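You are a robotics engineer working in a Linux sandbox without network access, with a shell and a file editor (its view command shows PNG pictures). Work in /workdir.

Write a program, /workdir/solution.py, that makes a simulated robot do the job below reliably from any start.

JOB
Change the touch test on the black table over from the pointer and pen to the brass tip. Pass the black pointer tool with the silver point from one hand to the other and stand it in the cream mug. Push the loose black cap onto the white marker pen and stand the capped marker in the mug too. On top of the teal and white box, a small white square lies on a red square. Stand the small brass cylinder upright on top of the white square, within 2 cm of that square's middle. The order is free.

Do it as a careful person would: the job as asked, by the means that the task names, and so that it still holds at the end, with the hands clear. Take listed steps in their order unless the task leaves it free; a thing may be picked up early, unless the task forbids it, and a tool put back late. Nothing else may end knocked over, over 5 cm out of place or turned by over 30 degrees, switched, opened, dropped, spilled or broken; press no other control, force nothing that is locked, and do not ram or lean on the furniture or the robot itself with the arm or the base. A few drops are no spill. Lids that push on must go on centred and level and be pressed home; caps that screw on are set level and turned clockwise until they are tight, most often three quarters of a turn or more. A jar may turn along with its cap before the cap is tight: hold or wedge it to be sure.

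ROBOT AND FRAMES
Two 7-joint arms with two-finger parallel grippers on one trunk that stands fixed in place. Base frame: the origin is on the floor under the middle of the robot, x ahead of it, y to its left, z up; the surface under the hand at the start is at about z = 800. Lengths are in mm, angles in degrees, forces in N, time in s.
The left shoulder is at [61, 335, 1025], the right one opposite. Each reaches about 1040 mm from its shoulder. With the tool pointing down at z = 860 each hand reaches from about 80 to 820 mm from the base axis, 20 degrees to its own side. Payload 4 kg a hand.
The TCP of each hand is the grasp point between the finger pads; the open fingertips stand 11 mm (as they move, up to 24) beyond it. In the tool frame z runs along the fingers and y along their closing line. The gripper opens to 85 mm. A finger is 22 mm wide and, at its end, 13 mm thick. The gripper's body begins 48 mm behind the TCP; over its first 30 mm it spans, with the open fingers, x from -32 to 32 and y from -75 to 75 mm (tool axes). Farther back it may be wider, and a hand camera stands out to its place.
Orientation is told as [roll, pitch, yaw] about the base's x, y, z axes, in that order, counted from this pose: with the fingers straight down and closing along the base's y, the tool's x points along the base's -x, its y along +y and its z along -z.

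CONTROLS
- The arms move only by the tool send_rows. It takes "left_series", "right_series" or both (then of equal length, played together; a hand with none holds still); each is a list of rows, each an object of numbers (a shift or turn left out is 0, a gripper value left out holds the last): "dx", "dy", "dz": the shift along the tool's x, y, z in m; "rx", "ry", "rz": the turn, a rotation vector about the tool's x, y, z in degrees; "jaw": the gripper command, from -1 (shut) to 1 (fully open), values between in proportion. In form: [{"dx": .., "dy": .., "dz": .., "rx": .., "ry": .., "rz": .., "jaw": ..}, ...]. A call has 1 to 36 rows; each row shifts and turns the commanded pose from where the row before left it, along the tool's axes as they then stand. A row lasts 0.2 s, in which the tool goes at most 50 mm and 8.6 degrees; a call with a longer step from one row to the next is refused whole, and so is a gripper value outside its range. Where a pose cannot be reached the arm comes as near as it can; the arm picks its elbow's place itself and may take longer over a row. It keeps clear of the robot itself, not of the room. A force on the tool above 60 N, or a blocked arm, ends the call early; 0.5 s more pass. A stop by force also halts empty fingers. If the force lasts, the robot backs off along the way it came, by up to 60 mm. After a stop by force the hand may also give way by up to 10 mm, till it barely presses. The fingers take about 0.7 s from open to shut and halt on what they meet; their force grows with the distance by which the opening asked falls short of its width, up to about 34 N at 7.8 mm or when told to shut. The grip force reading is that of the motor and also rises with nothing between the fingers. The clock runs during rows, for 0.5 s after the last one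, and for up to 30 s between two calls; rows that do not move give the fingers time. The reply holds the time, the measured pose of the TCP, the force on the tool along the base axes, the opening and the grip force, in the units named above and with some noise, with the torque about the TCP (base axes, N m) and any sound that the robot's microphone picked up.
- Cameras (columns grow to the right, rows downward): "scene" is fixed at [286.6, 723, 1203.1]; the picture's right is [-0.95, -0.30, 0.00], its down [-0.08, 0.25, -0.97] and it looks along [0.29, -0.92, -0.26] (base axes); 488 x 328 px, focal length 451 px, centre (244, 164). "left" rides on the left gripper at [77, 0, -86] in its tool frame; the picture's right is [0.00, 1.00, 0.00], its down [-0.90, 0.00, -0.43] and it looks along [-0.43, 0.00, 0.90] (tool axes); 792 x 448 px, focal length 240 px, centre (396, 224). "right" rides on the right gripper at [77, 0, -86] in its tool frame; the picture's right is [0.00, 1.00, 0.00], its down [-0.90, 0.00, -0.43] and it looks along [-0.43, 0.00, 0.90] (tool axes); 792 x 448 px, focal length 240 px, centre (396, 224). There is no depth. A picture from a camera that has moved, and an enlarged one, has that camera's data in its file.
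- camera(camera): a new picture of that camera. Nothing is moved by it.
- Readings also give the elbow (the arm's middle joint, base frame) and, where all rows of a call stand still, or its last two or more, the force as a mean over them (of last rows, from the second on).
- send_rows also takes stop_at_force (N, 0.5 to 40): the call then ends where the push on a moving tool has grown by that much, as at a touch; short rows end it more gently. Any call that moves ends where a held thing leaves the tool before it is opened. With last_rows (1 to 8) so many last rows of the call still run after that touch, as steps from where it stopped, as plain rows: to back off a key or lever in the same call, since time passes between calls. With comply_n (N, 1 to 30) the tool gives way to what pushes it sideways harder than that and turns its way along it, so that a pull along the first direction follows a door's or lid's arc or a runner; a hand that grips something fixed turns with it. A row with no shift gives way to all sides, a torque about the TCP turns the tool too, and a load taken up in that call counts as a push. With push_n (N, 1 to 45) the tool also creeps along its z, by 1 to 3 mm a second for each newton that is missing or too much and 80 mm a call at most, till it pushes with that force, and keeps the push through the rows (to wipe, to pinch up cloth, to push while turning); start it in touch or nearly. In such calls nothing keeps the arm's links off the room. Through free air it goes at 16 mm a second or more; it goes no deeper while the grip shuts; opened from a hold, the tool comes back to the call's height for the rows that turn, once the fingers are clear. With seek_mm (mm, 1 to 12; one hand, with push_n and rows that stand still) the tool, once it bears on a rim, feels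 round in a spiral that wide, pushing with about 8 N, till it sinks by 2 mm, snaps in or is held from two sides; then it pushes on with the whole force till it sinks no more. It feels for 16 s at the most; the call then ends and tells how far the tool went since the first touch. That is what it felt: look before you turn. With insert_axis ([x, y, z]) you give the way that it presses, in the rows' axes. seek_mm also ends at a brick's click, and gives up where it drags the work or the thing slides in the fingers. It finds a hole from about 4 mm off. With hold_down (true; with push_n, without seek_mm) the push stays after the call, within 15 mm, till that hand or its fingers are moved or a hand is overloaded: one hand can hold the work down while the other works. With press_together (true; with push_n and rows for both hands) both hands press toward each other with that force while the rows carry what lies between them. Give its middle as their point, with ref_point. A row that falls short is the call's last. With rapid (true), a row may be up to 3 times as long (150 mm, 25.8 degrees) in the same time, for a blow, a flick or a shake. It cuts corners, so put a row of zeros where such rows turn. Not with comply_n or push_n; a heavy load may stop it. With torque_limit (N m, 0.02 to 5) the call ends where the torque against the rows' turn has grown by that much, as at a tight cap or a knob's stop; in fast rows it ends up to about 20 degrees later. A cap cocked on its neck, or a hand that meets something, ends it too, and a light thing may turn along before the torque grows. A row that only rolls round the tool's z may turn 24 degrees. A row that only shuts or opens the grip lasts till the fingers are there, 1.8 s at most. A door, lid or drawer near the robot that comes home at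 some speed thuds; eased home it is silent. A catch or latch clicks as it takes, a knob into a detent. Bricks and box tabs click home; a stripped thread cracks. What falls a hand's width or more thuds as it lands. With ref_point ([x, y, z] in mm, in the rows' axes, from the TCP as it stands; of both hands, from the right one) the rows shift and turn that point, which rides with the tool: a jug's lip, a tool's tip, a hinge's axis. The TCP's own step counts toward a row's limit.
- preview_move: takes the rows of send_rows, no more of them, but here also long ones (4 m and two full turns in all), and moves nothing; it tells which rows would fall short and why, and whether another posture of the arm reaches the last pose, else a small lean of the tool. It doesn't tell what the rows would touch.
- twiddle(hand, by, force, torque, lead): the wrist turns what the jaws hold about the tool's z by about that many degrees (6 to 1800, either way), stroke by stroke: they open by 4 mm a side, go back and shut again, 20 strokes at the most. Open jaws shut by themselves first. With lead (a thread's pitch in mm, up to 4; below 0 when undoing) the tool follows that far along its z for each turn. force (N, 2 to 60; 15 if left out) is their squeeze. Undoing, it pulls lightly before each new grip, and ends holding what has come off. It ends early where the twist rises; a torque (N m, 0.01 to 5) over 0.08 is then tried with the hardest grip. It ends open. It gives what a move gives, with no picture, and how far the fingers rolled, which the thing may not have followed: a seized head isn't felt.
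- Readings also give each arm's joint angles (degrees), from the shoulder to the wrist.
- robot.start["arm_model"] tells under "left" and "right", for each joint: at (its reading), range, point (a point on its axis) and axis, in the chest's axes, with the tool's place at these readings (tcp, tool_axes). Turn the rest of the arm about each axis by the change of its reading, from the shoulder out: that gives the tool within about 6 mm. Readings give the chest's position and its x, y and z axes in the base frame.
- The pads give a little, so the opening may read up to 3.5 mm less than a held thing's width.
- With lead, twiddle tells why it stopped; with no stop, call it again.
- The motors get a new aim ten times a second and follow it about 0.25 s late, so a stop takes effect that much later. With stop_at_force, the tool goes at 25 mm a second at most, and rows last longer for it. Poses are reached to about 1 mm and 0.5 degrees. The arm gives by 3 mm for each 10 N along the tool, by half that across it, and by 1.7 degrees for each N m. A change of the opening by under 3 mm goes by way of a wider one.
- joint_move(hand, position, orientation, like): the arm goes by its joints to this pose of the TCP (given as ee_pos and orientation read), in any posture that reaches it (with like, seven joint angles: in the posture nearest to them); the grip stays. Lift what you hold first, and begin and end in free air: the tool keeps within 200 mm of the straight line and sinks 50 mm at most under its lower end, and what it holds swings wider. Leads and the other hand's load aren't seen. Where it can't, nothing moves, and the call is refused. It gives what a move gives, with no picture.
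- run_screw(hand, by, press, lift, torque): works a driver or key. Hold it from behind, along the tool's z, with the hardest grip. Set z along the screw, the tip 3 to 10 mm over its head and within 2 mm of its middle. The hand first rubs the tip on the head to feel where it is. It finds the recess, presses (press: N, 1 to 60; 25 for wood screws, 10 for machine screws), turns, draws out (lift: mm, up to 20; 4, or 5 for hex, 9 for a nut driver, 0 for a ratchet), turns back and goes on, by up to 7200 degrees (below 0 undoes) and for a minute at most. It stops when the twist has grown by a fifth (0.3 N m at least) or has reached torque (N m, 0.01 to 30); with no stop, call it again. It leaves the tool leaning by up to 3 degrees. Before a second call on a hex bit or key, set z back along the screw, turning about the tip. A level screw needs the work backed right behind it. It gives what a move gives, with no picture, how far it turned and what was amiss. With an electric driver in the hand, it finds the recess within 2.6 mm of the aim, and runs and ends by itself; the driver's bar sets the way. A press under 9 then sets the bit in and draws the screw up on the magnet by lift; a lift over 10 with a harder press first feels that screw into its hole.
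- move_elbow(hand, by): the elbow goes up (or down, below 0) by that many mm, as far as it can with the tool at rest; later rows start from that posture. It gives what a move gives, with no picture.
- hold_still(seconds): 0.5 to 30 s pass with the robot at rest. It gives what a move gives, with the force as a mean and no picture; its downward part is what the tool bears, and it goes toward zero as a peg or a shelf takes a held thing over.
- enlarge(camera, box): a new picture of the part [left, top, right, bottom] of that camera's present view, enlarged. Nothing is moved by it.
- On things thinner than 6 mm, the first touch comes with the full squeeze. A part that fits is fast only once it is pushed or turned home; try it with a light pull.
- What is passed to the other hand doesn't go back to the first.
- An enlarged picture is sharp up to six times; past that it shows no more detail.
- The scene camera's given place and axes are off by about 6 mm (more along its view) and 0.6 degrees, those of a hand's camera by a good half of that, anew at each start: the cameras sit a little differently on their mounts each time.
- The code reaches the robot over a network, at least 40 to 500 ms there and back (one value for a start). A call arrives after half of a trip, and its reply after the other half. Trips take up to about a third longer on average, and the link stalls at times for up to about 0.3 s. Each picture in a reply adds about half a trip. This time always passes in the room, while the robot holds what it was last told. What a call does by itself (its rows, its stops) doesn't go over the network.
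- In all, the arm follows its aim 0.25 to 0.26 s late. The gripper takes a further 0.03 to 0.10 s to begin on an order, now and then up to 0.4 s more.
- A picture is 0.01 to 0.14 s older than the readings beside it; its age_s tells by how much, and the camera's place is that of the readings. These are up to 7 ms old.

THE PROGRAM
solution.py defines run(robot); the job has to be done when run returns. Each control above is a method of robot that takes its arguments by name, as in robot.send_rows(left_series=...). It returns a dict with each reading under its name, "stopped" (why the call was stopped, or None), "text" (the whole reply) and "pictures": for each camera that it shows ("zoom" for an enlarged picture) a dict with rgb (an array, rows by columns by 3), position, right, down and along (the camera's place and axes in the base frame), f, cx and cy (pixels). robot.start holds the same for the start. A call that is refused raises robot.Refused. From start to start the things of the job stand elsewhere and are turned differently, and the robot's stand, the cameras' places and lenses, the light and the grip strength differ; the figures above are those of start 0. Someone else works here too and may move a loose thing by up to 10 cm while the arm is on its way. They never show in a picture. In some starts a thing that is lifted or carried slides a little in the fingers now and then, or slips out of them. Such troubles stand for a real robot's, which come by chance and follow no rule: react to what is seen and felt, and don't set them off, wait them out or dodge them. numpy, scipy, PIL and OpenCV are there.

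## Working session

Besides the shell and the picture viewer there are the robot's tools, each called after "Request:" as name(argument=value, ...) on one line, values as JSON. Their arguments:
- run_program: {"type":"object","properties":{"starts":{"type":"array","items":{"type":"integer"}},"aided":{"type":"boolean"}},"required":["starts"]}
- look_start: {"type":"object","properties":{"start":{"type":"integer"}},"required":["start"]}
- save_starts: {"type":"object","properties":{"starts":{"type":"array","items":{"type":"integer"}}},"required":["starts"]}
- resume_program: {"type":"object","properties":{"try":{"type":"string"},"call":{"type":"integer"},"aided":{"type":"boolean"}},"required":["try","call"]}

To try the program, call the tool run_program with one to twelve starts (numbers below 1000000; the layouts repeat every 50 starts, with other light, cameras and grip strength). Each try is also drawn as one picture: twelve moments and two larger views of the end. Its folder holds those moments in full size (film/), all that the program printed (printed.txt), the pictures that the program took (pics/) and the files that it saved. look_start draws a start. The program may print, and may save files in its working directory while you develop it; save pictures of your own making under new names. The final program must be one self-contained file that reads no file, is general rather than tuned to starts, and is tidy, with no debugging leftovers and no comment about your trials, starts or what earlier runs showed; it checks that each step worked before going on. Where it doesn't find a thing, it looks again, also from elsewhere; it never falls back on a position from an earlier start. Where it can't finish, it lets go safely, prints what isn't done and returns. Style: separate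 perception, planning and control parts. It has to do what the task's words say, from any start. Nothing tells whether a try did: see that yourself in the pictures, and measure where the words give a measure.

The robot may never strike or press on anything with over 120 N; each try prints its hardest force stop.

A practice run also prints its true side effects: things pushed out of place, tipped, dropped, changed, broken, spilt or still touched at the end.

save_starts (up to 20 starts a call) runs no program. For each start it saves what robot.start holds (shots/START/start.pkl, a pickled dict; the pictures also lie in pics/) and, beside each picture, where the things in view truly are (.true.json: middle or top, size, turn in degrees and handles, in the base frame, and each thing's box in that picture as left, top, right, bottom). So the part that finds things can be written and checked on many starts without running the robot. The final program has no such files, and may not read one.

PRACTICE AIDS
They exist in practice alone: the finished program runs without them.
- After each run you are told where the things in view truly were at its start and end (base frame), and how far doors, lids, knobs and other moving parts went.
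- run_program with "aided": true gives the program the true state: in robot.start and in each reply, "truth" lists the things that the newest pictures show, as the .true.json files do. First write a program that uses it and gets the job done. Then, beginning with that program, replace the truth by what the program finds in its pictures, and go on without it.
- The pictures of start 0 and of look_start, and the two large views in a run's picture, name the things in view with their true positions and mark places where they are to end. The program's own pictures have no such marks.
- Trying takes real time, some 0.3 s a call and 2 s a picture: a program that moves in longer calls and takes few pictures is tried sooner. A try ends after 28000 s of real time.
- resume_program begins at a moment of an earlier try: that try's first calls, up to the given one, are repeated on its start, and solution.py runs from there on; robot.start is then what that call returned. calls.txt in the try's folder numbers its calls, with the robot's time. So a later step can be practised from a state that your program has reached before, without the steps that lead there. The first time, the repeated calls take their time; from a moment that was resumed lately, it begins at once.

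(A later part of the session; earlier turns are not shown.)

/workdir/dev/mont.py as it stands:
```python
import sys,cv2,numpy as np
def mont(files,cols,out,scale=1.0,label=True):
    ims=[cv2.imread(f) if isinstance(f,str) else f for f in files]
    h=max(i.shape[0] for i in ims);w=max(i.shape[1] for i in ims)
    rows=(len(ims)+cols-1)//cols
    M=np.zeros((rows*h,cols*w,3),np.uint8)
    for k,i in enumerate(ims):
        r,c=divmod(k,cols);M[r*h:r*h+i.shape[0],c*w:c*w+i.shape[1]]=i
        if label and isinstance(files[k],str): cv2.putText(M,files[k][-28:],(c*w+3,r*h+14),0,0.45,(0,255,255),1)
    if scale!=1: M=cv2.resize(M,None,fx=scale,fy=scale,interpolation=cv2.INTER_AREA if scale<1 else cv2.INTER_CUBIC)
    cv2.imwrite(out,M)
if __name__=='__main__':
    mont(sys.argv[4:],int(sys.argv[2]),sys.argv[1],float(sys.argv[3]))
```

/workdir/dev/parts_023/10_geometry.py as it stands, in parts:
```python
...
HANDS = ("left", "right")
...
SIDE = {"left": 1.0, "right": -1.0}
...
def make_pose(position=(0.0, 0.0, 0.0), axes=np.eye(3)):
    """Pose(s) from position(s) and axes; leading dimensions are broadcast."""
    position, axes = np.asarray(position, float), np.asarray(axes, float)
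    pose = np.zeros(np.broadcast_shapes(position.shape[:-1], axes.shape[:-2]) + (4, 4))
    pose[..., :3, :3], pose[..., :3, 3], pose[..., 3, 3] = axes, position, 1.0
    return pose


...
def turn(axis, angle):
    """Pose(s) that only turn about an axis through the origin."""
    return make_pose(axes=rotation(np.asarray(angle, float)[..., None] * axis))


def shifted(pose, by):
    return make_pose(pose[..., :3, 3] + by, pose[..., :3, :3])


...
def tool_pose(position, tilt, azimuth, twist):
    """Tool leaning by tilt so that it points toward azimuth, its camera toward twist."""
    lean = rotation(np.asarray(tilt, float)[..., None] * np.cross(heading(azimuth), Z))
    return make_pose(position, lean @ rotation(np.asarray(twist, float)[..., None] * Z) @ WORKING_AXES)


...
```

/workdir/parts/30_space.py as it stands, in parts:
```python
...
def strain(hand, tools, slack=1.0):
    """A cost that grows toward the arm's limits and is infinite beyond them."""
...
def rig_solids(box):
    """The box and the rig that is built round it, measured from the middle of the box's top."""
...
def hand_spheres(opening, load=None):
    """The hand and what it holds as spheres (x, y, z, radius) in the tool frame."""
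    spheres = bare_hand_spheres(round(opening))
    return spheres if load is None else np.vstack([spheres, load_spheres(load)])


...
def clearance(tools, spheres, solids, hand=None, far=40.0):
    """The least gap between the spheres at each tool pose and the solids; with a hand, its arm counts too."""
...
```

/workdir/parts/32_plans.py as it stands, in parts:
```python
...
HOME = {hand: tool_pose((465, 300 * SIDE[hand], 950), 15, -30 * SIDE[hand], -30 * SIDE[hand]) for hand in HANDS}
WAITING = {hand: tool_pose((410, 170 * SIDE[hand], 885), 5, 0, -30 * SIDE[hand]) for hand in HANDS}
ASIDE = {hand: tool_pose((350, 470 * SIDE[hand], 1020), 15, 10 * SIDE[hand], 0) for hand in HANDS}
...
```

```bash
cd /workdir; sed -n 260,540p parts/50_skills.py; cat parts/60_job.py
```

```text
    def confirm(self, shape, views):
        """Make sure that a thing is where these views show it, and follow neighbours that have been moved."""
        scene = self.scene
        middle = shape.middle(scene.poses[shape])
        if not self.recognise(shape, views, around(middle, 40 if shape is WHITE_SQUARE else 120)):
            scene.forget(shape)
            raise Trouble(f"the {shape.name} is no longer where it was")
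        for other in LOOSE_THINGS:
            if other is shape or other in self.placed or other not in scene.poses:
                continue
            pose = scene.poses[other]
            if np.linalg.norm(other.middle(pose) - middle) < 260 and views_of(other, pose, views):
                if fit_resting(other, pose, views, 3.0, 1.0)[1] + EXPECTED_BONUS < LEAST_SCORE[other]:
                    self.recognise(other, views, around(other.middle(pose), 120))

    def measure_grip(self, hand, wides):
        """Measure how a thing sits in a hand, from enlargements of both cameras' views; returns whether it was seen."""
        load = self.scene.loads[hand]
        points = outline_points(load.shape, self.arms.tool(hand) @ load.grip)
        views = [view for wide in wides for view in self.eyes.close(wide, points)]
        grip, score = fit_held(load.shape, load.grip, views, hand) if views else (load.grip, 0.0)
        if score > LEAST_HELD_SCORE:
            load.grip = grip
        return score > LEAST_HELD_SCORE

    # Picking and putting

    def pick(self, shape, planner):
        """Pick a thing up by the first of planner()'s plans that can be carried out; returns the hand."""
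        def approach_alone(plan):
            self.set_aside(plan.hand)
            self.make_way(plan)
            return self.approach(plan)

        shunned, self.failed_picks = self.failed_picks, []
        for _ in range(4):
            self.find(shape)
            plan, expected = self.first_that(approach_alone, planner(), shunned=shunned), self.scene.poses[shape]
            self.confirm(shape, self.look(plan.hand, shape, expected))
            if distance_between(self.scene.poses[shape], expected) < 12:
                break
        else:
            raise Trouble(f"the {shape.name} does not stay in one place")
        hand, goal = plan.hand, self.scene.poses[shape] @ inverse(expected) @ plan.tool
        self.arms.move(hand, [backed_off(goal, 45)])
        self.arms.settle(hand, backed_off(goal, 45))
        if self.arms.feel(hand, goal, 5.0) and distance_between(self.arms.tool(hand), goal) > 4:
            self.failed_picks = [*shunned, plan]
            self.back_off(hand)
            raise Trouble(f"the hand met something on its way to the {shape.name}")
        self.arms.settle(hand, goal)
        self.close_on(shape, plan)
        self.arms.move(hand, [shifted(goal, 10 * Z), backed_off(shifted(goal, 10 * Z), 40)])
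        self.check_holds()
        return hand

    def close_on(self, shape, plan):
        """Shut the fingers on a resting thing, and feel and see whether they hold it as planned."""
        hand, poses = plan.hand, self.scene.poses
        self.arms.set_opening(hand, 0.0)
        self.first_hand.setdefault(shape, hand)
        held, slide = self.arms.tool(hand) @ plan.grip, 0.0
        if shape.length > 100:
            slide = slide_along(shape, held, self.eyes.wide(hand), LEAST_SCORE[shape])
        if not self.grips(hand, shape) or abs(slide) > 14:
            poses[shape] = held @ make_pose(slide * Z)
            self.arms.set_opening(hand, plan.opening)
            self.back_off(hand)
            raise Trouble(f"the fingers did not close properly on the {shape.name}")
        del poses[shape]
        self.scene.loads[hand] = Load(shape, plan.grip @ make_pose(slide * Z))

    def lower(self, plan):
        """Lower a load until it touches; returns how far above its planned place it stopped."""
        self.arms.settle(plan.hand, plan.hover)
        self.arms.feel(plan.hand, shifted(plan.tool, -12 * Z), 3.0, gently=20.0)
        self.check_holds()
        return self.arms.tool(plan.hand)[2, 3] - plan.tool[2, 3]

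    def let_go(self, plan):
        """Open the fingers a little and draw them back; the thing is taken to stay as it was held."""
        hand = plan.hand
        load = self.scene.loads.pop(hand)
        self.scene.poses[load.shape] = self.arms.tool(hand) @ load.grip
        self.arms.set_opening(hand, plan.opening)
        self.back_off(hand)

    def lay_down(self, hand, taker, choices):
        """Lay a held thing on a free part of the table, where the taker can pick it up in one of the chosen ways."""
        load = self.scene.loads[hand]
        goals, costs = table_goals(self.scene, taker, load, choices)
        plan = self.first_that(self.approach, put_plans(self.scene, hand, self.arms.tool(hand), load, goals, costs, 35))
        self.lower(plan)
        self.let_go(plan)
        middle = load.shape.middle(self.scene.poses[load.shape])
        self.scene.forget(load.shape)
        self.recognise(load.shape, [self.eyes.wide(hand)], around(middle, 80))

    def set_aside(self, hand):
        if hand in self.scene.loads:
            self.lay_down(hand, hand, ANYHOW[self.scene.loads[hand].shape])

    def ways_to_take(self, shape, hands, wanted, helpers=()):
        """Plans to pick a thing up as wanted, or in any way in order to lay it down for a new grasp."""
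        def plans(takers, choices, extra=0.0):
            for hand in takers:
                frames, costs = choices(hand)
                costs = costs + REGRASP_COST * (hand in self.scene.loads)
                yield pick_plans(self.scene, hand, self.arms.tool(hand), shape, (frames, costs + extra))

        direct = heapq.merge(*plans(hands, wanted), key=lambda plan: plan.cost)
        for plan in direct:
            if plan.cost > REGRASP_COST + 0.5:
                fetching = plans([*hands, *helpers], lambda _: ANYHOW[shape], REGRASP_COST)
                yield from heapq.merge([plan], direct, *fetching, key=lambda plan: plan.cost)
                return
            yield plan
        yield from heapq.merge(*plans([*hands, *helpers], lambda _: ANYHOW[shape], REGRASP_COST), key=lambda plan: plan.cost)

    def take(self, shape, hands, wanted, usable, helpers=()):
        """Have one of these hands hold a thing in a usable way, laying it down for a new grasp if need be.

        wanted(hand) gives the grasps that suit what comes next; helpers may fetch what is out of reach.
        """
        for _ in range(4):
            hand = self.scene.holder(shape) or self.pick(shape, lambda: self.ways_to_take(shape, hands, wanted, helpers))
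            if hand in hands and usable(hand, self.scene.loads[hand]):
                return hand
            hands = [min(hands, key=lambda taker: (wanted(taker)[1].min() + 0.5 * (taker != hand), taker != hand))]
            self.lay_down(hand, hands[0], wanted(hands[0]))
        raise Trouble(f"no usable grasp of the {shape.name} was found")

    def bring_over(self, hand, target, planner):
        """Carry a load to its hover over a target and have the other hand check both; returns the plan."""
        watcher, load = OTHER[hand], self.scene.loads[hand]
        self.find(target)
        plan, watched_at = self.first_that(self.approach, planner()), None
        for _ in range(4):
            if watched_at is None or distance_between(self.arms.tool(watcher), watched_at) > 10:
                busy = [solid for tool in (plan.hover, plan.tool) for solid in arm_solids(hand, tool, plan.opening)]
                self.watch(watcher, load.shape.middle(plan.hover @ load.grip), busy, facing=plan.tool[:3, 1])
                watched_at = self.arms.tool(watcher)
            wides = [self.eyes.wide(h) for h in HANDS]
            self.measure_grip(hand, wides)
            points = outline_points(target, self.scene.poses[target])
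            closes = [view for wide in wides for view in self.eyes.close(wide, points, 120.0)]
            self.confirm(target, [self.eyes.latest[watcher], *closes])
            before = self.arms.tool(hand)
            plan = self.first_that(self.approach, planner())
            if distance_between(plan.hover, before) < 30:
                return plan
        raise Trouble(f"the hand does not come to rest over the {target.name}")

    # Working with both hands

    def meet(self, plans):
        """Bring both hands to their hovers; returns the plan of the hand that is to come closer."""
        def approach_both(plan):
            holder, partner, load = plan.hand, plan.partner, self.scene.loads[plan.hand]
            in_the_way = self.room_for(plan, self.arms.tool(partner.hand)) < 10
            if in_the_way and not self.travel(partner.hand, backed_off(partner.hover, 60)):
                self.make_way(plan)
            first = self.route(holder, plan.tool, self.arm_solids(partner.hand), [plan.tool @ make_pose(-70 * Z)])
            waiting = arm_solids(holder, plan.tool, self.arms.opening(holder), load)
            if not (first and self.route(partner.hand, partner.hover, waiting, [partner.tool], partner.opening)):
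                return False
            self.follow(holder, first)
            return self.travel(partner.hand, partner.hover, [partner.tool], partner.opening)

        return self.first_that(approach_both, plans).partner

    def held_pose(self, hand):
        return self.arms.tool(hand) @ self.scene.loads[hand].grip

    def hand_on(self, giver, load):
        """Open the giver's fingers, draw them back and make sure that the other hand has the load."""
        del self.scene.loads[giver]
        self.scene.loads[OTHER[giver]] = load
        self.arms.set_opening(giver, 2 * load.shape.radius + 18)
        self.arms.move(giver, [self.arms.tool(giver) @ make_pose(-70 * Z)])
        self.check_holds()

    def take_over_pointer(self, giver):
        """Close the other hand on the held pointer; returns its load."""
        receiver = OTHER[giver]
        plan = self.meet(handover_plans(self.scene, giver, self.scene.loads[giver]))
        expected = plan.tool @ plan.grip
        self.measure_grip(giver, [self.eyes.wide(hand) for hand in HANDS])
        change = self.held_pose(giver) @ inverse(expected)
        hover, goal = change @ plan.hover, change @ plan.tool
        holding = hand_solids(self.arms.tool(giver), self.arms.opening(giver))
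        if clearance(np.array([hover, goal]), hand_spheres(plan.opening), holding).min() < 0:
            raise Trouble("the pointer has slid too far to be taken as planned")
        self.arms.move(receiver, [hover])
        self.arms.settle(receiver, hover)
        if not self.arms.feel(receiver, goal, 4.0):
            self.arms.settle(receiver, goal)
            self.arms.set_opening(receiver, 0.0)
        if not (self.grips(giver, POINTER) and self.grips(receiver, POINTER)):
            self.arms.set_opening(receiver, plan.opening)
            self.arms.move(receiver, [hover])
            raise Trouble(f"the {receiver} hand did not get hold of the pointer")
        return Load(POINTER, inverse(self.arms.tool(receiver)) @ self.held_pose(giver))

    def aim_cap(self, marker_hand):
        """Line the cap up in front of the nib; returns the cap hand's pose with the cap home."""
        cap_hand, loads, arms = OTHER[marker_hand], self.scene.loads, self.arms
        for _ in range(4):
            before = arms.tool(cap_hand)
            arms.feel(cap_hand, shifted(before, -PEEK_DEPTH * self.held_pose(marker_hand)[:3, 2]), 4.0)
            self.check_holds()
            wides = [self.eyes.wide(hand) for hand in HANDS]
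            measured = [self.measure_grip(hand, wides) for hand in HANDS]
            marker = self.held_pose(marker_hand)
            seats = marker @ seated(np.arange(0, 360, 0.5)) @ inverse(loads[cap_hand].grip)
            seat = seats[np.argmin(distance_between(seats, before, lever=1000.0))]
            peek, hover = shifted(seat, peek_shift(seat, marker[:3, 2])), shifted(seat, CAP_STANDOFF * marker[:3, 2])
            holding = hand_solids(arms.tool(marker_hand), arms.opening(marker_hand))
            fitting = clearance(np.array([peek, hover, seat]), hand_spheres(2 * CAP.radius), holding).min() > 0
            steady = distance_between(peek, before) < 15
            if not (fitting and all(measured) and loads[cap_hand].is_firm()):
                arms.move(cap_hand, [before])
                raise Trouble("marker or cap has slid too far in the fingers")
            arms.move(cap_hand, [before, peek, hover] if steady else [before, peek])
            self.check_holds()
            if steady:
                arms.settle(cap_hand, hover)
                return seat
        raise Trouble("the cap could not be lined up with the marker")

    def press_cap(self, marker_hand):
        """Push the cap home, giving way sideways, and try it with a light pull; returns whether it is fast."""
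        cap_hand, arms = OTHER[marker_hand], self.arms
        seat, axis = self.aim_cap(marker_hand), self.held_pose(marker_hand)[:3, 2]
        arms.nudge(cap_hand, np.zeros(3))
        unloaded, home = arms.force(cap_hand) - arms.force(marker_hand), seat - arms.tool(marker_hand)

        def reaction():
            return (arms.force(cap_hand) - arms.force(marker_hand) - unloaded) / 2

        def gap():
            return (arms.tool(cap_hand) - arms.tool(marker_hand) - home)[:3, 3] @ axis

        def advance(distance):
            sideways = reaction() - (reaction() @ axis) * axis
            arms.nudge(cap_hand, GIVE * sideways - distance * axis)
            self.check_holds()

        arms.sounds = ""
        arms.feel(cap_hand, shifted(seat, 3 * axis), 6.0)
        fast = False
        if gap() < 25:
            for _ in range(26):
                if reaction() @ axis > 30 or gap() < -12 or "snap" in arms.sounds:
                    break
                advance(3.0)
            trial = 3.0 if "snap" in arms.sounds else 8.0
            for _ in range(14):
                advance(-max(0.6 * reaction() @ axis, 2.0))
                fast = reaction() @ axis < -trial
                if fast:
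                    break
        if fast:
            advance(3.0)
        else:
            hover = shifted(arms.tool(cap_hand), (CAP_STANDOFF - gap()) * axis)
            arms.move(cap_hand, [hover, shifted(seat, peek_shift(seat, axis))], step=10.0)
        return fast

    def put_cap_on(self, marker_hand):
        """Bring the hands together and cap the marker; returns the cap hand's load."""
        cap_hand, loads = OTHER[marker_hand], self.scene.loads
        self.meet(capping_plans(self.scene, marker_hand, loads[marker_hand], loads[cap_hand]))
        if not (self.press_cap(marker_hand) or self.press_cap(marker_hand)):
            self.set_aside(cap_hand)
            raise Trouble("the cap did not go on")
        return Load(CAPPED, loads[cap_hand].grip @ inverse(seated(0.0)))
# ======================================================================================
# The job
# ======================================================================================

LEAST_IN_MUG_SCORE = {POINTER: 0.12, CAPPED: 0.17}
SQUARE_TOLERANCE = 12.0
ROUNDS, TRIES, MOST_KNOCKS = 5, 3, 2


def exists(plans, limit=9.0):
    return any(plan.cost < limit for plan in itertools.islice(plans, 1))


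class Job(Skills):
    """The three tasks. Each goes on from the present state, so that it can be called again after trouble."""

    def __init__(self, robot):
        super().__init__(robot)
        self.receiver = None
        self.capped = False
        self.blocked_spots = []
        self.front_down = {}    # which way round each thing has been held over the mug

    def take_stock(self):
        views = self.survey()
        self.recognise(BOX, views, BOX_AREA)
        self.find(BOX)
        self.recognise(WHITE_SQUARE, views, around(self.scene.poses[BOX][:3, 3], 150))
        for shape in (MUG, MARKER, POINTER, BRASS, CAP):
            self.recognise(shape, views, WORK_AREA)

    def free_hands(self, *needed):
        for hand, load in list(self.scene.loads.items()):
            if load.shape not in needed:
                self.set_aside(hand)

    # The mug

    def mug_floor(self):
        self.find(MUG)
        return along(self.scene.poses[MUG], MUG_DEPTH)

    def mug_plans(self, hand, load):
        goals, costs = mug_goals(self.scene, load, self.blocked_spots)
        return put_plans(self.scene, hand, self.arms.tool(hand), load, goals, costs, MUG_DEPTH + 35)

    def check_mug(self, shape):
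        """Look into the mug from several sides; returns whether a thing stands in it."""
        top, wides, views = self.mug_floor() + (MUG_DEPTH + 20) * Z, [], []
        for _ in range(4):
            hand = self.peer_at(top, used=[view.eye for view in wides], slant=38)
            wides.append(self.eyes.wide(hand))
            views += self.eyes.close(wides[-1], outline_points(MUG, self.scene.poses[MUG]), 50.0)
            if len(views) < 2:
                continue
            self.confirm(MUG, wides[-2:])
            pose, score = fit_in_mug(shape, self.scene.poses[MUG], views[-2:], self.front_down[shape])
            if score > LEAST_IN_MUG_SCORE[shape]:
                self.scene.poses[shape] = pose
                self.scene.last_seen.pop(shape, None)
                self.placed.add(shape)
                return True
        return False

    def stand_in_mug(self, shape, hands, ends, helpers=()):
        floor = self.mug_floor()
        if shape in self.front_down and shape in self.scene.last_seen and self.check_mug(shape):
            return
        hand = self.take(shape, hands, lambda h: fit_to_stand(h, shape, ends, floor),
                         lambda h, load: exists(self.mug_plans(h, load)), helpers)
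        load = self.scene.loads[hand]
        plan = self.bring_over(hand, MUG, lambda: self.mug_plans(hand, load))
        self.front_down[shape] = load.grip[2, 2] > 0
        short = self.lower(plan)
        foot = along(self.held_pose(hand), shape.length * self.front_down[shape])
        self.recognise(MUG, [self.eyes.wide(OTHER[hand])], around(self.mug_floor(), 120))
        if short > 12 or np.linalg.norm((foot - self.mug_floor())[:2]) > MUG_BORE:
            self.blocked_spots.append(foot)
            self.arms.move(hand, [plan.hover])
            raise Trouble(f"the {shape.name} did not go down into the mug")
        self.let_go(plan)
        self.blocked_spots.clear()
        self.scene.forget(shape)
        if not self.check_mug(shape):
            raise Trouble(f"the {shape.name} is not to be seen in the mug")

    def stow_pointer(self):
        self.free_hands(POINTER)
        self.mug_floor()
        if self.receiver is None:
            hands = [self.first_hand[POINTER]] if POINTER in self.first_hand else HANDS
            giver = self.take(POINTER, hands, lambda _: POINTER_FRONT,
                              lambda hand, load: exists(handover_plans(self.scene, hand, load)))
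            load = self.take_over_pointer(giver)
            self.receiver = OTHER[giver]
            self.hand_on(giver, load)
        self.stand_in_mug(POINTER, [self.receiver], POINTER_BUTT)

    def cap_grasps(self, hand):
        """Grasps of the cap's closed end with which the capped marker can be stood in the mug."""
        frames, costs = CAP_END
        return frames, fit_to_stand(hand, CAPPED, (seated(0.0) @ frames, costs), self.mug_floor())[1]

    def find_cap_mouth(self):
        """Look at one end of the cap to see whether it is the open one."""
        cap = self.scene.poses[CAP]
        hand = self.peer_at(CAP.middle(cap), facing=cap[:3, 2])
        views = self.look(hand, CAP, cap)
        self.confirm(CAP, views)
        cap = self.scene.poses[CAP]
        facing = cap if (views[0].eye - CAP.middle(cap)) @ cap[:3, 2] > 0 else cap @ CAP.reversal
        self.scene.poses[CAP] = facing if shows_mouth(facing, views[-1]) else facing @ CAP.reversal

    def choose_cap_hand(self):
        def effort(hand):
            ways = (self.ways_to_take(CAP, [hand], self.cap_grasps),
                    self.ways_to_take(MARKER, [OTHER[hand]], lambda _: MARKER_MIDDLE))
            return sum(next((plan.cost for plan in way), 20.0) for way in ways)

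        held = self.scene.holder(CAP) or OTHER.get(self.scene.holder(MARKER))
        if held:
            return held
        self.find(MARKER)
        return min(HANDS, key=effort)

    def stow_marker(self):
        self.free_hands(MARKER, CAP, CAPPED)
        if not self.capped:
            if self.scene.holder(CAP) is None:
                self.find(CAP)
                if CAP in self.first_hand or abs(self.scene.poses[CAP][2, 2]) < 0.9:
                    self.find_cap_mouth()
            cap_hand = self.choose_cap_hand()
            marker_hand = OTHER[cap_hand]
            self.take(CAP, [cap_hand], self.cap_grasps,
                      lambda _, load: load.grip[2, 2] > 0.1 and load.is_firm(), [marker_hand])
            cap = self.scene.loads[cap_hand]
            self.take(MARKER, [marker_hand], lambda _: MARKER_MIDDLE,
                      lambda hand, load: exists(capping_plans(self.scene, hand, load, cap)), [cap_hand])
            if self.scene.holder(CAP) is None:
                return
            load = self.put_cap_on(marker_hand)
            self.capped = True
            self.hand_on(marker_hand, load)
        self.stand_in_mug(CAPPED, HANDS, CAPPED_END)

    # The white square

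    def square_plans(self, hand, load):
        return put_plans(self.scene, hand, self.arms.tool(hand), load, *square_goals(self.scene), 35)

    def brass_is_set(self):
        if BRASS not in self.scene.poses:
            return False
        brass, square = self.scene.poses[BRASS], self.scene.poses[WHITE_SQUARE]
        offset = BRASS.middle(brass) - square[:3, 3] - BRASS.length / 2 * Z
        return abs(brass[2, 2]) > 0.95 and abs(offset[2]) < 3 and np.linalg.norm(offset) < SQUARE_TOLERANCE

    def check_square(self):
        """Look whether the brass cylinder stands on the white square."""
        square = self.scene.poses[WHITE_SQUARE][:3, 3]
        self.scene.poses[BRASS] = make_pose(square) @ BRASS.rests[0].pose
        self.placed.discard(BRASS)
        hand = self.peer_at(square + 20 * Z, slant=45)
        views = self.look(hand, BRASS, self.scene.poses[BRASS])
        self.confirm(BRASS, views)
        self.confirm(WHITE_SQUARE, views)
        if self.brass_is_set():
            self.placed.add(BRASS)

    def clear_mug_side(self):
        """Set the brass cylinder first if it stands where a filled mug would be in the hand's way."""
        poses = self.scene.poses
        if {MUG, BRASS} <= set(poses) and np.linalg.norm(MUG.middle(poses[MUG]) - BRASS.middle(poses[BRASS])) < 160:
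            self.set_brass()
            self.placed.discard(BRASS)    # it is looked at again at the end

    def set_brass(self):
        self.free_hands(BRASS)
        self.find(WHITE_SQUARE)
        if self.scene.holder(BRASS) is None:
            self.find(BRASS)
        if not self.brass_is_set():
            square = self.scene.poses[WHITE_SQUARE][:3, 3]
            hand = self.take(BRASS, HANDS, lambda h: fit_to_stand(h, BRASS, BRASS_TOP, square),
                             lambda h, load: exists(self.square_plans(h, load)))
            plan = self.bring_over(hand, WHITE_SQUARE, lambda: self.square_plans(hand, self.scene.loads[hand]))
            if abs(self.lower(plan)) > 8:
                self.arms.move(hand, [plan.hover])
                raise Trouble("the brass cylinder did not come down on the white square")
            self.let_go(plan)
        self.check_square()

    # The whole

    def attempt(self, step, *arguments):
        try:
            step(*arguments)
        except (Trouble, Knock, self.arms.robot.Refused) as trouble:
            self.note_losses()
            print("Trouble:", trouble)

    def release(self, hand):
        """Set down whatever a hand still holds, if need be right where the hand is."""
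        self.attempt(self.set_aside, hand)
        if self.scene.loads.pop(hand, None):
            tool = self.arms.tool(hand)
            self.arms.feel(hand, shifted(tool, (TABLE_Z - tool[2, 3]) * Z), 3.0)
            self.arms.set_opening(hand, self.arms.opening(hand) + 20)
            self.back_off(hand)

    def do(self):
        tasks = {POINTER: (self.stow_pointer, "the pointer is not passed over and standing in the mug"),
                 CAPPED: (self.stow_marker, "the marker is not capped and standing in the mug"),
                 BRASS: (self.set_brass, "the brass cylinder is not standing on the white square")}
        self.attempt(self.take_stock)
        self.attempt(self.clear_mug_side)
        for _ in range(ROUNDS if BOX in self.scene.poses else 0):
            for shape, (task, _) in tasks.items():
                for _ in range(TRIES):
                    if shape not in self.placed and self.arms.knocks < MOST_KNOCKS:
                        self.attempt(task)
                self.attempt(self.free_hands)
                if shape not in self.placed:
                    self.attempt(self.regroup)
            if self.placed == set(tasks) or self.arms.knocks >= MOST_KNOCKS:
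                break
        for hand in HANDS:
            self.attempt(self.release, hand)
        for hand in HANDS:
            self.attempt(self.go_home, hand)
        missing = [report for shape, (_, report) in tasks.items() if shape not in self.placed]
        print("Not done: " + "; ".join(missing) if missing else "Done.")


def run(robot):
    Job(robot).do()
```

```bash
cd /workdir; cat dev/fake.py; cat dev/ed.py; cat dev/debug.py; cat dev/lg.sh
```

```text
"""Kinematic stand-in: fake.py <slip p> <move p> <seeds...>  (V=1 for a log)"""
import os
os.environ['OMP_NUM_THREADS']=os.environ['OPENBLAS_NUM_THREADS']='1'
from t_cover2 import *
import io,traceback
V=int(os.environ.get('V',0))
def log(*a):
    if V: print(*a,file=sys.stderr)
def full_layout(rng):
    while True:
        s=Scene();b=np.array([rng.choice([653,703]),rng.choice([217,217,267,267,317]),0.])
        s.poses[BOX]=make_pose(b+880*Z)@turn(Z,-1);s.poses[WHITE_SQUARE]=make_pose(b+(-13,-27,897))
        s.poses[MARKER]=make_pose(b+(-81,-353,800))@turn(Z,88)@MARKER.rests[0].pose
        s.poses[CAP]=make_pose(b+(-204,-397,800))@CAP.rests[0].pose
        s.poses[MUG]=make_pose(b+rng.uniform((-110,-570,800),(110,-295,800)))@MUG.rests[0].pose;s.handle=rng.uniform(0,360)
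        if min(gap_to(s,x,s.poses[x]) for x in(MARKER,CAP))<18 or free_mug(s,s.poses[MUG])<15: continue
        for sh,lo,hi in((POINTER,(-180,-495,800),(260,-185,800)),(BRASS,(-285,-400,800),(160,-75,800))):
            while True:
                o=rng.uniform(lo,hi);pose=make_pose(b+o)@turn(Z,rng.uniform(0,360))@sh.rests[0].pose
                if gap_to(s,sh,pose)>17 and not(o[0]>100 and o[1]>-190) and np.linalg.norm((pose[:3,3]-s.poses[MUG][:3,3])[:2])>50: break
            s.poses[sh]=pose
        return s
def free_mug(s,pose):
    c=along(pose,80);pts=np.array([c+40*heading(a) for a in range(0,360,20)]+[c+70*heading(s.handle)+z*Z for z in(0,30)]+[c])
    return min(so.distance(pts).min()+so.margin for o in s.poses if o is not MUG and o not in getattr(s,'inside',()) for so in s.solids_of(o))
class Fake:
    class Refused(Exception): pass
    def __init__(s,seed,ps,pm):
        s.rng=np.random.default_rng(seed);s.w=full_layout(s.rng);s.w.inside=set();s.ps,s.pm=ps,pm
        s.tool={'left':tool_pose((440,140,1130),0,0,-170),'right':tool_pose((440,-300,1110),0,0,170)}
        s.op={h:85. for h in HANDS};s.shut={h:False for h in HANDS};s.held={};s.fresh,s.fresh_n=None,0;s.n=0;s.events=[];s.drops=s.moves=0;s.least=(99,'')
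        s.start=s.reply();s.start['pictures']={h:s.pic(h) for h in HANDS}
    def pic(s,h):
        T=s.tool[h];R=T[:3,:3]
        return dict(rgb=np.zeros((448,792,3),np.uint8),f=240,cx=396,cy=224,position=apply(T,[CAMERA_PLACE])[0],right=R@Y,down=R@[-.903,0,-.43],along=R@[-.43,0,.903])
    def reply(s,stopped=None):
        r=dict(text='',stopped=stopped)
        for h in HANDS:
            T=s.tool[h];r[h+'_ee_pos']=T[:3,3].copy();r[h+'_orientation']=Rotation.from_matrix(T[:3,:3]@READING_AXES).as_euler('xyz',degrees=True)
            r[h+'_gripper_width']=s.op[h];r[h+'_ft_force']=np.zeros(3);r[h+'_elbow']=elbow_and_wrist(h,T)[0];r[h+'_joint angles']=[0]*7
        return r
    def camera(s,camera): return dict(pictures={camera:s.pic(camera)})
    def enlarge(s,camera,box): return dict(pictures={'zoom':s.pic(camera)})
    def hold_still(s,seconds): return s.reply()
    def preview_move(s,**k):
        (name,rows),=k.items();h=name[:-7];T=s.tool[h];P=[]
        for r in rows: T=T@s.step(r);P.append(T)
        return dict(text='' if np.isfinite(strain(h,np.array(P),1.1)).all() else 'fall short')
    def step(s,r): return make_pose([1000*r.get(k,0) for k in('dx','dy','dz')],rotation([r.get(k,0) for k in('rx','ry','rz')]))
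    def support(s,p):
        w=s.w
        if np.linalg.norm((p-w.poses[MUG][:3,3])[:2])<33: return 808.,'mug'
        if np.abs(p-w.poses[WHITE_SQUARE][:3,3])[:2].max()<12: return 897.,'square'
        if np.all(np.abs(p-w.poses[BOX][:3,3])[:2]<(108,162)): return 880.,'box'
        return 800.,'table'
    def low(s,sh,P):
        e=min((along(P,0),along(P,sh.length)),key=lambda p:p[2]);tip=sh is POINTER and P[2,2]<-.2
        return e-Z*(0 if tip else sh.rests[-1].level*np.sqrt(max(1-P[2,2]**2,0)))
    def settle(s,sh,P,dropped=False):
        s.fresh,s.fresh_n=sh,s.n;w,rng=s.w,s.rng;foot=s.low(sh,P);z,on=s.support(foot);height=foot[2]-z
        if on=='mug' and abs(P[2,2])>.8 and sh in(POINTER,CAPPED):
            m=along(w.poses[MUG],MUG_DEPTH);w.inside.add(sh)
            if sh is POINTER:
                a=rng.uniform(0,360);inmug(w,sh,m-33*heading(a+rng.choice([0,15,40,70])),m+23*heading(a)+95*Z,P[2,2]<0)
            else: inmug(w,sh,np.append(foot[:2],808),m+26*unit((foot-m)*(1,1,0))+87*Z,P[2,2]<0)
            return
        spread=(8+.3*max(height,0)) if dropped or on=='mug' else 0
        for k in range(500):
            c=sh.middle(P)+np.append(rng.normal(0,spread+k*.3,2),0);z,on=s.support(c)
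            stands=len(sh.rests)>1 and abs(P[2,2])>.93 and(not dropped or rng.random()<.4-height/200)
            if stands: Q=make_pose((*c[:2],z))@sh.rests[0].pose;Q=Q if P[2,2]<0 else Q@sh.reversal
            else: Q=make_pose((*c[:2],z))@turn(Z,bearing(P[:3,2])+dropped*rng.normal(0,15 if abs(P[2,2])<.6 else 90))@sh.rests[-1].pose
            rel=(c-w.poses[BOX][:3,3])[:2]
            if on!='mug' and (on=='square' or gap_to(w,sh,shifted(Q,(on=='box')*stands*sh.radius*Z))>-1) and -470<rel[0]<320 and -900<rel[1]<140 and not(on=='square' and not stands): break
        w.poses[sh]=Q
        if dropped: s.events.append(f'drop {sh.name[:6]} {c[:2].round()} {on} gap {gap_to(w,sh,Q):.0f}');log('   !!',s.events[-1])
    def jaw(s,h,v):
        want=(v+1)*42.5;o=OTHER[h]
        if want<1:
            s.op[h]=0.
            if o in s.held: sh,g=s.held[o];s.held[h]=(sh,inverse(s.tool[h])@s.tool[o]@g) if sh is POINTER and np.linalg.norm(s.tool[h][:3,3]-s.tool[o][:3,3])<120 else None
            if not s.held.get(h):
                s.held.pop(h,None);sh,plan=s.closing
                if distance_between(s.w.poses[sh],s.job.scene.poses[sh])<8 or sh is BRASS and np.linalg.norm(sh.middle(s.w.poses[sh])-sh.middle(s.job.scene.poses[sh]))<8: del s.w.poses[sh];s.held[h]=(sh,plan.grip)
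            if h in s.held: s.op[h]=2*s.held[h][0].radius-.5
        else:
            s.op[h]=want
            if h in s.held:
                sh,g=s.held.pop(h)
                if not(o in s.held and s.held[o][0] is sh): s.settle(sh,s.tool[h]@g)
    def send_rows(s,stop_at_force=None,**k):
        s.n+=1;stopped=None;s.fresh=s.fresh if s.n<s.fresh_n+3 else None
        if s.n>400: raise SystemError('endless')
        for name,rows in k.items():
            h=name[:-7];P=[]
            slip=s.rng.integers(len(rows)) if h in s.held and len(rows)>4 and not stop_at_force and s.drops<2 and s.rng.random()<s.ps and not(OTHER[h] in s.held and s.held[OTHER[h]][0] is s.held[h][0]) else -1
            for i,r in enumerate(rows):
                if 'jaw' in r: s.jaw(h,r['jaw'])
                s.tool[h]=s.tool[h]@s.step(r);P.append(s.tool[h])
                if i==slip:
                    sh,g=s.held.pop(h);s.op[h]=0.;s.drops+=1;s.settle(sh,s.tool[h]@g,True);stopped='the held thing left the tool';break
                if stop_at_force and h in s.held:
                    sh,g=s.held[h];foot=s.low(sh,s.tool[h]@g)
                    if foot[2]<s.support(foot)[0]+.5: stopped='force changed';break
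            if not np.isfinite(strain(h,np.array(P),1.15)).all() and s.n>3: s.events.append(f'reach {h} {s.n}')
            P=np.array(P);sp=hand_spheres(s.op[h])
            g=min(clearance(P,sp,[x for o in s.w.poses if o is not s.fresh for x in s.w.solids_of(o)],h).min(),table_gap(P,sp).min()+6)
            if g<s.least[0]: s.least=(g,f'{h}{s.n}')
            g=clearance(P,sp,arm_solids(OTHER[h],s.tool[OTHER[h]],s.op[OTHER[h]]),h).min()
            if g<s.least[0] and len(k)==1: s.least=(g,f'arm {h}{s.n}')
            log('     ',s.n,h,len(rows),s.tool[h][:3,3].round(),desc(h,s.tool[h]),round(s.op[h]),stopped or '')
        return s.reply(stopped)
    def meddle(s,sh):
        w=s.w
        if sh in w.poses and not s.moves and s.rng.random()<s.pm and not(sh is MUG and w.inside):
            for _ in range(50):
                Q=shifted(w.poses[sh],heading(s.rng.uniform(0,360))*s.rng.uniform(40,100))
                if (free_mug(w,Q) if sh is MUG else gap_to(w,sh,Q))>17 and sh.middle(Q)[0]<w.poses[BOX][0,3]+260 and Q[2,3]<897:
                    w.poses[sh]=Q;s.moves+=1;s.events.append(f'move {sh.name[:6]} {sh.middle(Q)[:2].round()}');log('   !!',s.events[-1]);return
calibrate=lambda views:{h:np.eye(4) for h in HANDS}
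slide_along=lambda *a:0.
class FJ(Job):
    def __init__(s,r): super().__init__(r);s.r=r;r.job=s
    def recognise(s,sh,views,area):
        w=s.r.w;P=w.poses.get(sh);ok=P is not None and sh not in w.inside
        if ok:
            m=sh.middle(P);ok=area[0]<m[0]<area[1] and area[2]<m[1]<area[3] and bool(views_of(sh,P,views))
        if ok:
            s.scene.poses[sh]=P;s.scene.last_seen.pop(sh,None);s.scene.handle=w.handle
        log('  rec',sh.name,ok,None if P is None else (sh.middle(P).round(),round(bearing(P[:3,2])),round(P[2,2])))
        return ok
    def measure_grip(s,h,wides): s.scene.loads[h].grip=s.r.held[h][1];return True
    def close_on(s,sh,plan): s.r.closing=(sh,plan);super().close_on(sh,plan)
    def look(s,h,sh,pose):
        if sh not in s.first_hand: s.r.meddle(sh)
        return super().look(h,sh,pose)
    def bring_over(s,h,t,pl):
        if t is MUG: s.r.meddle(t)
        return super().bring_over(h,t,pl)
    def press_cap(s,mh):
        ch=OTHER[mh];seat=s.aim_cap(mh);s.arms.feel(ch,seat,6)
        s.r.held[ch]=(CAPPED,s.r.held[ch][1]@inverse(seated(0.)));s.r.held[mh]=(CAPPED,s.r.held[mh][1]);return True
def fit_resting(sh,pose,views,*a,**k):
    P=R.w.poses.get(sh);return pose,.6*(P is not None and distance_between(P,pose)<5)
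def fit_in_mug(sh,mug,views,fd): return (R.w.poses[sh],.3) if sh in R.w.inside else (mug,0.)
def shows_mouth(cap,view): return cap[:3,2]@R.w.poses[CAP][:3,2]>0
import lib
for n in 'calibrate slide_along fit_resting fit_in_mug shows_mouth'.split(): setattr(lib,n,globals()[n])
for n in 'pick lay_down bring_over take_over_pointer check_square put_cap_on watch go_home check_mug stow_pointer stow_marker set_brass'.split():
    def mk(f,n):
        def g(s,*a,**k):
            log(n,*[x.name if isinstance(x,Shape) else x for x in a if isinstance(x,(Shape,str))])
            try: return f(s,*a,**k)
            except Trouble as e:
                if not hasattr(e,'n'): e.n=1;log('TROUBLE',n,e);e.args=(f'{n}: {e}',)
                raise
        return g
    setattr(FJ,n,mk(getattr(FJ,n),n))
if __name__=='__main__':
  ps,pm=map(float,sys.argv[1:3])
  for seed in map(int,sys.argv[3:]):
    R=Fake(seed,ps,pm);j=FJ(R);buf=io.StringIO();t0=time.time()
    with contextlib.redirect_stdout(buf):
        try: j.do()
        except Exception: print('CRASH',traceback.format_exc()[-400:])
    L=buf.getvalue().splitlines();ok=L[-1]=='Done.'
    tr=list(dict.fromkeys(l[9:] if l.startswith('Trouble') else l for l in L[:-1] if 'slipped' not in l and 'left the tool' not in l))
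    print(seed,'ok' if ok else 'FAIL '+L[-1],R.n,f'{time.time()-t0:.0f}s gap {R.least[0]:.0f} {R.least[1]}',R.events[:5] or '',tr[:4] or '',flush=True)
def sub(f,a,b):
    f='/workdir/parts/'+f;s=open(f).read();assert s.count(a)==1,(f,a[:60],s.count(a));open(f,'w').write(s.replace(a,b))
def between(f,a,b,new):
    """replace from the start of a up to (not including) b"""
    f='/workdir/parts/'+f;s=open(f).read();assert s.count(a)==1,(f,a,s.count(a));i=s.index(a);j=len(s) if b is None else s.index(b,i+len(a));open(f,'w').write(s[:i]+new+s[j:])


# ---------------------------------------------------------------- development logging
import pickle, time, traceback
np.set_printoptions(precision=1, suppress=True, linewidth=250)
_LOG = open('log.txt', 'a')
_J = [None]
_DUMP = []
_NAMES = {'pointer': 'black pointer tool', 'marker': 'white marker pen', 'capped marker': 'white marker pen', 'cap': 'black marker cap',
          'brass cylinder': 'brass test cylinder', 'mug': 'mug', 'box': 'teal and white box', 'white square': 'white square'}
_T = {}
_N = [0]
def _log(*a):
    print(f"[{_N[0]} {_J[0].arms.reply.get('time_s', 0):.0f}s c{time.process_time():.0f}]", *a, file=_LOG, flush=True)
def _desc(hand, t):
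    z = t[:3, 2]
    return f'{hand[0]}{t[:3,3].round()} tilt {angle_between(-Z,z):.0f} az {bearing(z):.0f} tw {twist_of(hand,t):.0f}'
def _gd(g):
    return f'o{g[:3,3]} ax{np.degrees(np.arctan2(g[0,2],g[2,2])):.1f}'
class _Spy:
    def __init__(self, robot):
        self._r, self.start, self.Refused = robot, robot.start, robot.Refused
    def __getattr__(self, name):
        f = getattr(self._r, name)
        def call(**k):
            r = f(**k); _N[0] += 1
            for t in r.get('truth') or []: _T[t['name']] = t
            ex = [l for l in r['text'].split('\n') if l and not l.startswith(('left_', 'right_', 'chest', 'time_s')) and 'allow' not in l]
            if name == 'preview_move':
                if 'fall short' in r['text']: _log('  preview:', r['text'][:230].replace('\n', ' '))
            elif name not in ('camera', 'enlarge'):
                _J[0].arms.reply = r
                for h in HANDS:
                    if h + '_series' in k or k.get('hand') == h:
                        t = _J[0].arms.tool(h)
                        _log('   ', name[:4], len(k.get(h + '_series', [])), k.get('stop_at_force', ''), _desc(h, t), 'w', r[h + '_gripper_width'], r[h + '_grip_force'], 'F', r[h + '_ft_force'],
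                             'q', np.round(r[h + '_joint angles']).astype(int).tolist(), 'de', int(np.linalg.norm(elbow_and_wrist(h, t)[0] - r[h + '_elbow'])), r['stopped'] or '', ex or '')
            return r
        return call
def _wrap(cls, name, before=None, after=None):
    f = getattr(cls, name)
    def g(self, *a, **k):
        if before: before(self, *a, **k)
        try:
            r = f(self, *a, **k)
        except Trouble as e:
            if not getattr(e, 'seen', 0): e.seen = 1; _log('TROUBLE in', name, e)
            raise
        if after: after(self, r, *a, **k)
        return r
    setattr(cls, name, g)
def _nm(a): return ' '.join(x.name if isinstance(x, Shape) else x for x in a if isinstance(x, (Shape, str)))
for _n in 'pick lay_down bring_over take_over_pointer check_square put_cap_on press_cap aim_cap watch go_home let_go hand_on stow_pointer stow_marker set_brass check_mug confirm find lower'.split():
    if hasattr(Job, _n):
        _wrap(Job, _n, None if _n in ('find', 'go_home', 'confirm') else (lambda n: lambda s, *a, **k: _log(n, _nm(a)))(_n))
def _rec(s, r, shape, views, area):
    t = _T.get(_NAMES[shape.name]); p = s.scene.poses.get(shape)
    sc = None if p is None else round(fit_resting(shape, p, views, 0.3, 1.0)[1], 2)
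    _log('  recognise', shape.name, r, sc, None if p is None else (shape.middle(p), round(float(bearing(p[:3, 2]))), round(p[2, 2])), t and (t['centre'], t['yaw'], t['tilt']))
    if not r: _dump('rec', shape=shape.name, views=views, area=area, pose=p, truth=t)
_wrap(Job, 'recognise', after=_rec)
def _dump(kind, views, **k):
    vs = [dict(png=cv2.imencode('.png', v.rgb)[1], f=v.f, cx=v.cx, cy=v.cy, pose=v.pose, hand=v.hand, hands=v.hands) for v in views]
    with open('dump.pkl', 'ab') as f: pickle.dump(dict(kind=kind, n=_N[0], views=vs, **k), f)
_fit_held = fit_held
def fit_held(shape, grip, views, holder):
    g, s = _fit_held(shape, grip, views, holder)
    t = _T.get(_NAMES[shape.name]); w = _J[0].arms.tool(holder) @ g
    _log('  held', shape.name, holder, len(views), f'{s:.2f}', _gd(grip), '->', _gd(g), '| mid', along(w, 64.5 if shape is CAPPED else shape.length / 2), f'tilt {angle_between(w[:3,2], Z):.1f}', t and (t['centre'], t['yaw'], t['tilt']))
    _dump('held', views, shape=shape.name, grip=grip, fit=g, score=s, holder=holder, truth=t)
    return g, s
_fit_in_mug = fit_in_mug
def fit_in_mug(shape, mug, views, fd):
    p, s = _fit_in_mug(shape, mug, views, fd)
    t = _T.get(_NAMES[shape.name])
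    _log('  in mug', shape.name, f'{s:.2f}', along(p, 64.5 if shape is CAPPED else shape.length / 2), f'tilt {angle_between(p[:3,2], Z):.1f}', t and (t['centre'], t['yaw'], t['tilt']))
    _dump('mug', views, shape=shape.name, mug=mug, fit=p, score=s, truth=t)
    return p, s
_wrap(Job, 'approach', lambda s, p: _log('  plan', f'{p.cost:.1f}', _desc(p.hand, p.tool), p.opening, '' if p.grip is None else _gd(p.grip)))
def run(robot):
    job = _J[0] = Job(_Spy(robot))
    for t in robot.start.get('truth') or []: _T[t['name']] = t
    try:
        job.do()
    except Exception:
        _log(traceback.format_exc()); print(traceback.format_exc()[-600:])
    _log('END', [s.name for s in job.placed]); print('placed', len(job.placed), 'calls', _N[0], 'cpu', int(time.process_time()))
#!/bin/bash
# compact log: lg.sh run [all]
f=$(ls -d /workdir/runs/$1*)
for d in $f; do echo "== $d"; if [ -z "$2" ]; then grep -v '     send\|     hold' $d/log.txt | grep -v '\] watch\|\] let_go\|\] lower' | sed 's/array//g; s/  */ /g' | cut -c1-210; else sed 's/array//g; s/  */ /g' $d/log.txt| cut -c1-220; fi; done
```

```bash
cd /workdir/dev; cat > t_as.py <<'E'
from t_cover2 import *
for bx in (653,703):
  for by in (217,267,317):
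    box=make_pose((bx,by,880))@turn(Z,-1)
    for h in HANDS:
      for name,H in (('A',ASIDE),('H',HOME),('W',WAITING)):
        g=[clearance(H[h][None],hand_spheres(85),[s],h,200.)[0] for s in rig_solids(box)]
        if min(g)<40: print(bx,by,h,name,int(np.argmin(g)),round(min(g)),round(float(strain(h,H[h])),2))
E
python3 t_as.py; head -20 t_cover2.py; cat lib.py
```

```text
653 217 right A 13 29 1.04
653 267 right A 13 4 1.04
653 317 right A 13 4 1.04
703 217 right A 13 28 1.04
703 267 right A 13 4 1.04
703 317 right A 13 4 1.04
from t_plan import *
def inmug(s,shape,foot,top,front_down):
    d=unit(np.array(foot,float)-top); p=make_pose(np.array(foot)-shape.length*d,rotation(swing(d))@WORKING_AXES)
    s.poses[shape]=p if front_down else p@shape.reversal
def gap_to(s,sh,pose):
    pts=along(pose,np.linspace(0,sh.length,12)[:,None])
    return min(so.distance(pts).min()+so.margin for so in s.solids(sh))-sh.radius
def layout(rng,sh,lo=16,hi=60,filled=False):
    while True:
        s=Scene();b=np.array([rng.choice([653,703]),rng.choice([217,267,317]),0.])
        s.poses[BOX]=make_pose(b+880*Z)@turn(Z,-1);s.poses[WHITE_SQUARE]=make_pose(b+(-13,-27,897))
        s.poses[MUG]=make_pose(b+rng.uniform((-110,-570,800),(110,-295,800)))@MUG.rests[0].pose;s.handle=rng.uniform(0,360)
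        mk=make_pose(b+(-81,-353,800))@turn(Z,88)@MARKER.rests[0].pose
        if gap_to(s,MARKER,mk)<18: continue
        if sh is MARKER: pose=mk
        else:
            lo_,hi_={BRASS:((-285,-400,800),(165,-75,800)),POINTER:((-180,-495,800),(260,-185,800))}[sh]
            pose=make_pose(b+rng.uniform(lo_,hi_))@turn(Z,rng.uniform(0,360))@sh.rests[0].pose
        g=gap_to(s,sh,pose)
        if g<lo: continue
import glob,pickle,time,sys
src=''.join(open(f).read() for f in sorted(glob.glob('/workdir/parts/*.py')))
exec(compile(src,'parts','exec'),globals())
np.set_printoptions(precision=2,suppress=True,linewidth=200)
def load_survey(d):
    S,T=pickle.load(open(d+'/shots.pkl','rb'))
    V=[]
    for tag,h,c,(p,R) in S:
        other=[s for s in S if s[0]==tag and s[1]!=h][0]
        v=View(c,h,{h:(make_pose(p,R),85.),OTHER[h]:(make_pose(*other[3]),85.)});v.tag=tag;V.append(v)
    return V,T
NAMES={'pointer':'black pointer tool','marker':'white marker pen','cap':'black marker cap','brass cylinder':'brass test cylinder','mug':'mug','box':'teal and white box','red square':'red test square','white square':'white square'}
def true_xy(shape,T):
    t=T[NAMES[shape.name]];c=np.array(t['centre'],float)
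    if shape is MUG:c=c-17.8*heading(t['yaw'])
    return c[:2],t['yaw']+(90 if shape is MARKER else 0)
def draw(view,shape,pose,im=None,col=(0,255,0),k=1):
    if im is None: im=cv2.resize(view.rgb[:,:,::-1],None,fx=k,fy=k)
    p,t,w=shape.outline(apply(inverse(pose[None]),[view.eye])[:,0])
    for q in view.project(apply(pose,p[0][w[0]>0])):
        if abs(q).max()<1e4: cv2.circle(im,tuple(np.round((q+.5)*k-.5).astype(int).tolist()),1,col,-1)
    return im
SH={s.name:s for s in (POINTER,MARKER,CAPPED,CAP,BRASS,MUG,BOX,WHITE_SQUARE)}
def mkview(d):
    P=d['pose'];v=View(dict(rgb=cv2.imdecode(d['png'],1),f=d['f'],cx=d['cx'],cy=d['cy'],position=P[:3,3],right=P[:3,0],down=P[:3,1],along=P[:3,2]),d['hand'],d['hands']);return v
def dumps(run,kind=None):
    out=[]
    with open(f'/workdir/runs/{run}/dump.pkl','rb') as f:
        while True:
            try:d=pickle.load(f)
            except EOFError:break
            if kind in(None,d['kind']):
                d['views']=[mkview(v) for v in d['views']];d['shape']=SH[d['shape']];d['run']=run;out.append(d)
    return out
from mont import mont
```

```bash
cd /workdir/dev; cat > t_as.py <<'E'
from t_cover2 import *
for pos,tilt in (((350,470,1020),15),((370,450,1035),15),((380,450,1040),10),((390,460,1040),10),((390,460,1040),15),((380,460,1035),5)):
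  out=[]
  for h in HANDS:
    T=tool_pose((pos[0],pos[1]*SIDE[h],pos[2]),tilt,10*SIDE[h],0)
    g=min(clearance(T[None],hand_spheres(85),rig_solids(make_pose((bx,by,880))@turn(Z,-1)),h,200.)[0] for bx in (653,703) for by in (217,267,317))
    out.append((h,round(g),[round(float(strain(h,shifted(T,z*Z))),2) for z in (0,30,60)]))
  print(pos,tilt,out)
E
python3 t_as.py; ls ../shots | head -40 | tr '\n' ' '
```

```text
(350, 470, 1020) 15 [('left', 126, [1.04, inf, inf]), ('right', 4, [1.04, inf, inf])]
(370, 450, 1035) 15 [('left', 115, [0.95, inf, inf]), ('right', 19, [0.95, inf, inf])]
(380, 450, 1040) 10 [('left', 99, [0.6, 0.68, 0.73]), ('right', 25, [0.6, 0.68, 0.73])]
(390, 460, 1040) 10 [('left', 86, [0.49, 0.56, 0.61]), ('right', 25, [0.49, 0.56, 0.61])]
(390, 460, 1040) 15 [('left', 93, [0.7, 0.8, 0.86]), ('right', 24, [0.7, 0.8, 0.86])]
(380, 460, 1035) 5 [('left', 88, [0.35, 0.42, 0.46]), ('right', 20, [0.35, 0.42, 0.46])]
0 1 10 11 12 13 14 15 16 17 18 19 2 20 21 22 23 24 25 26 27 28 29 3 4 5 6 7 8 9 
```

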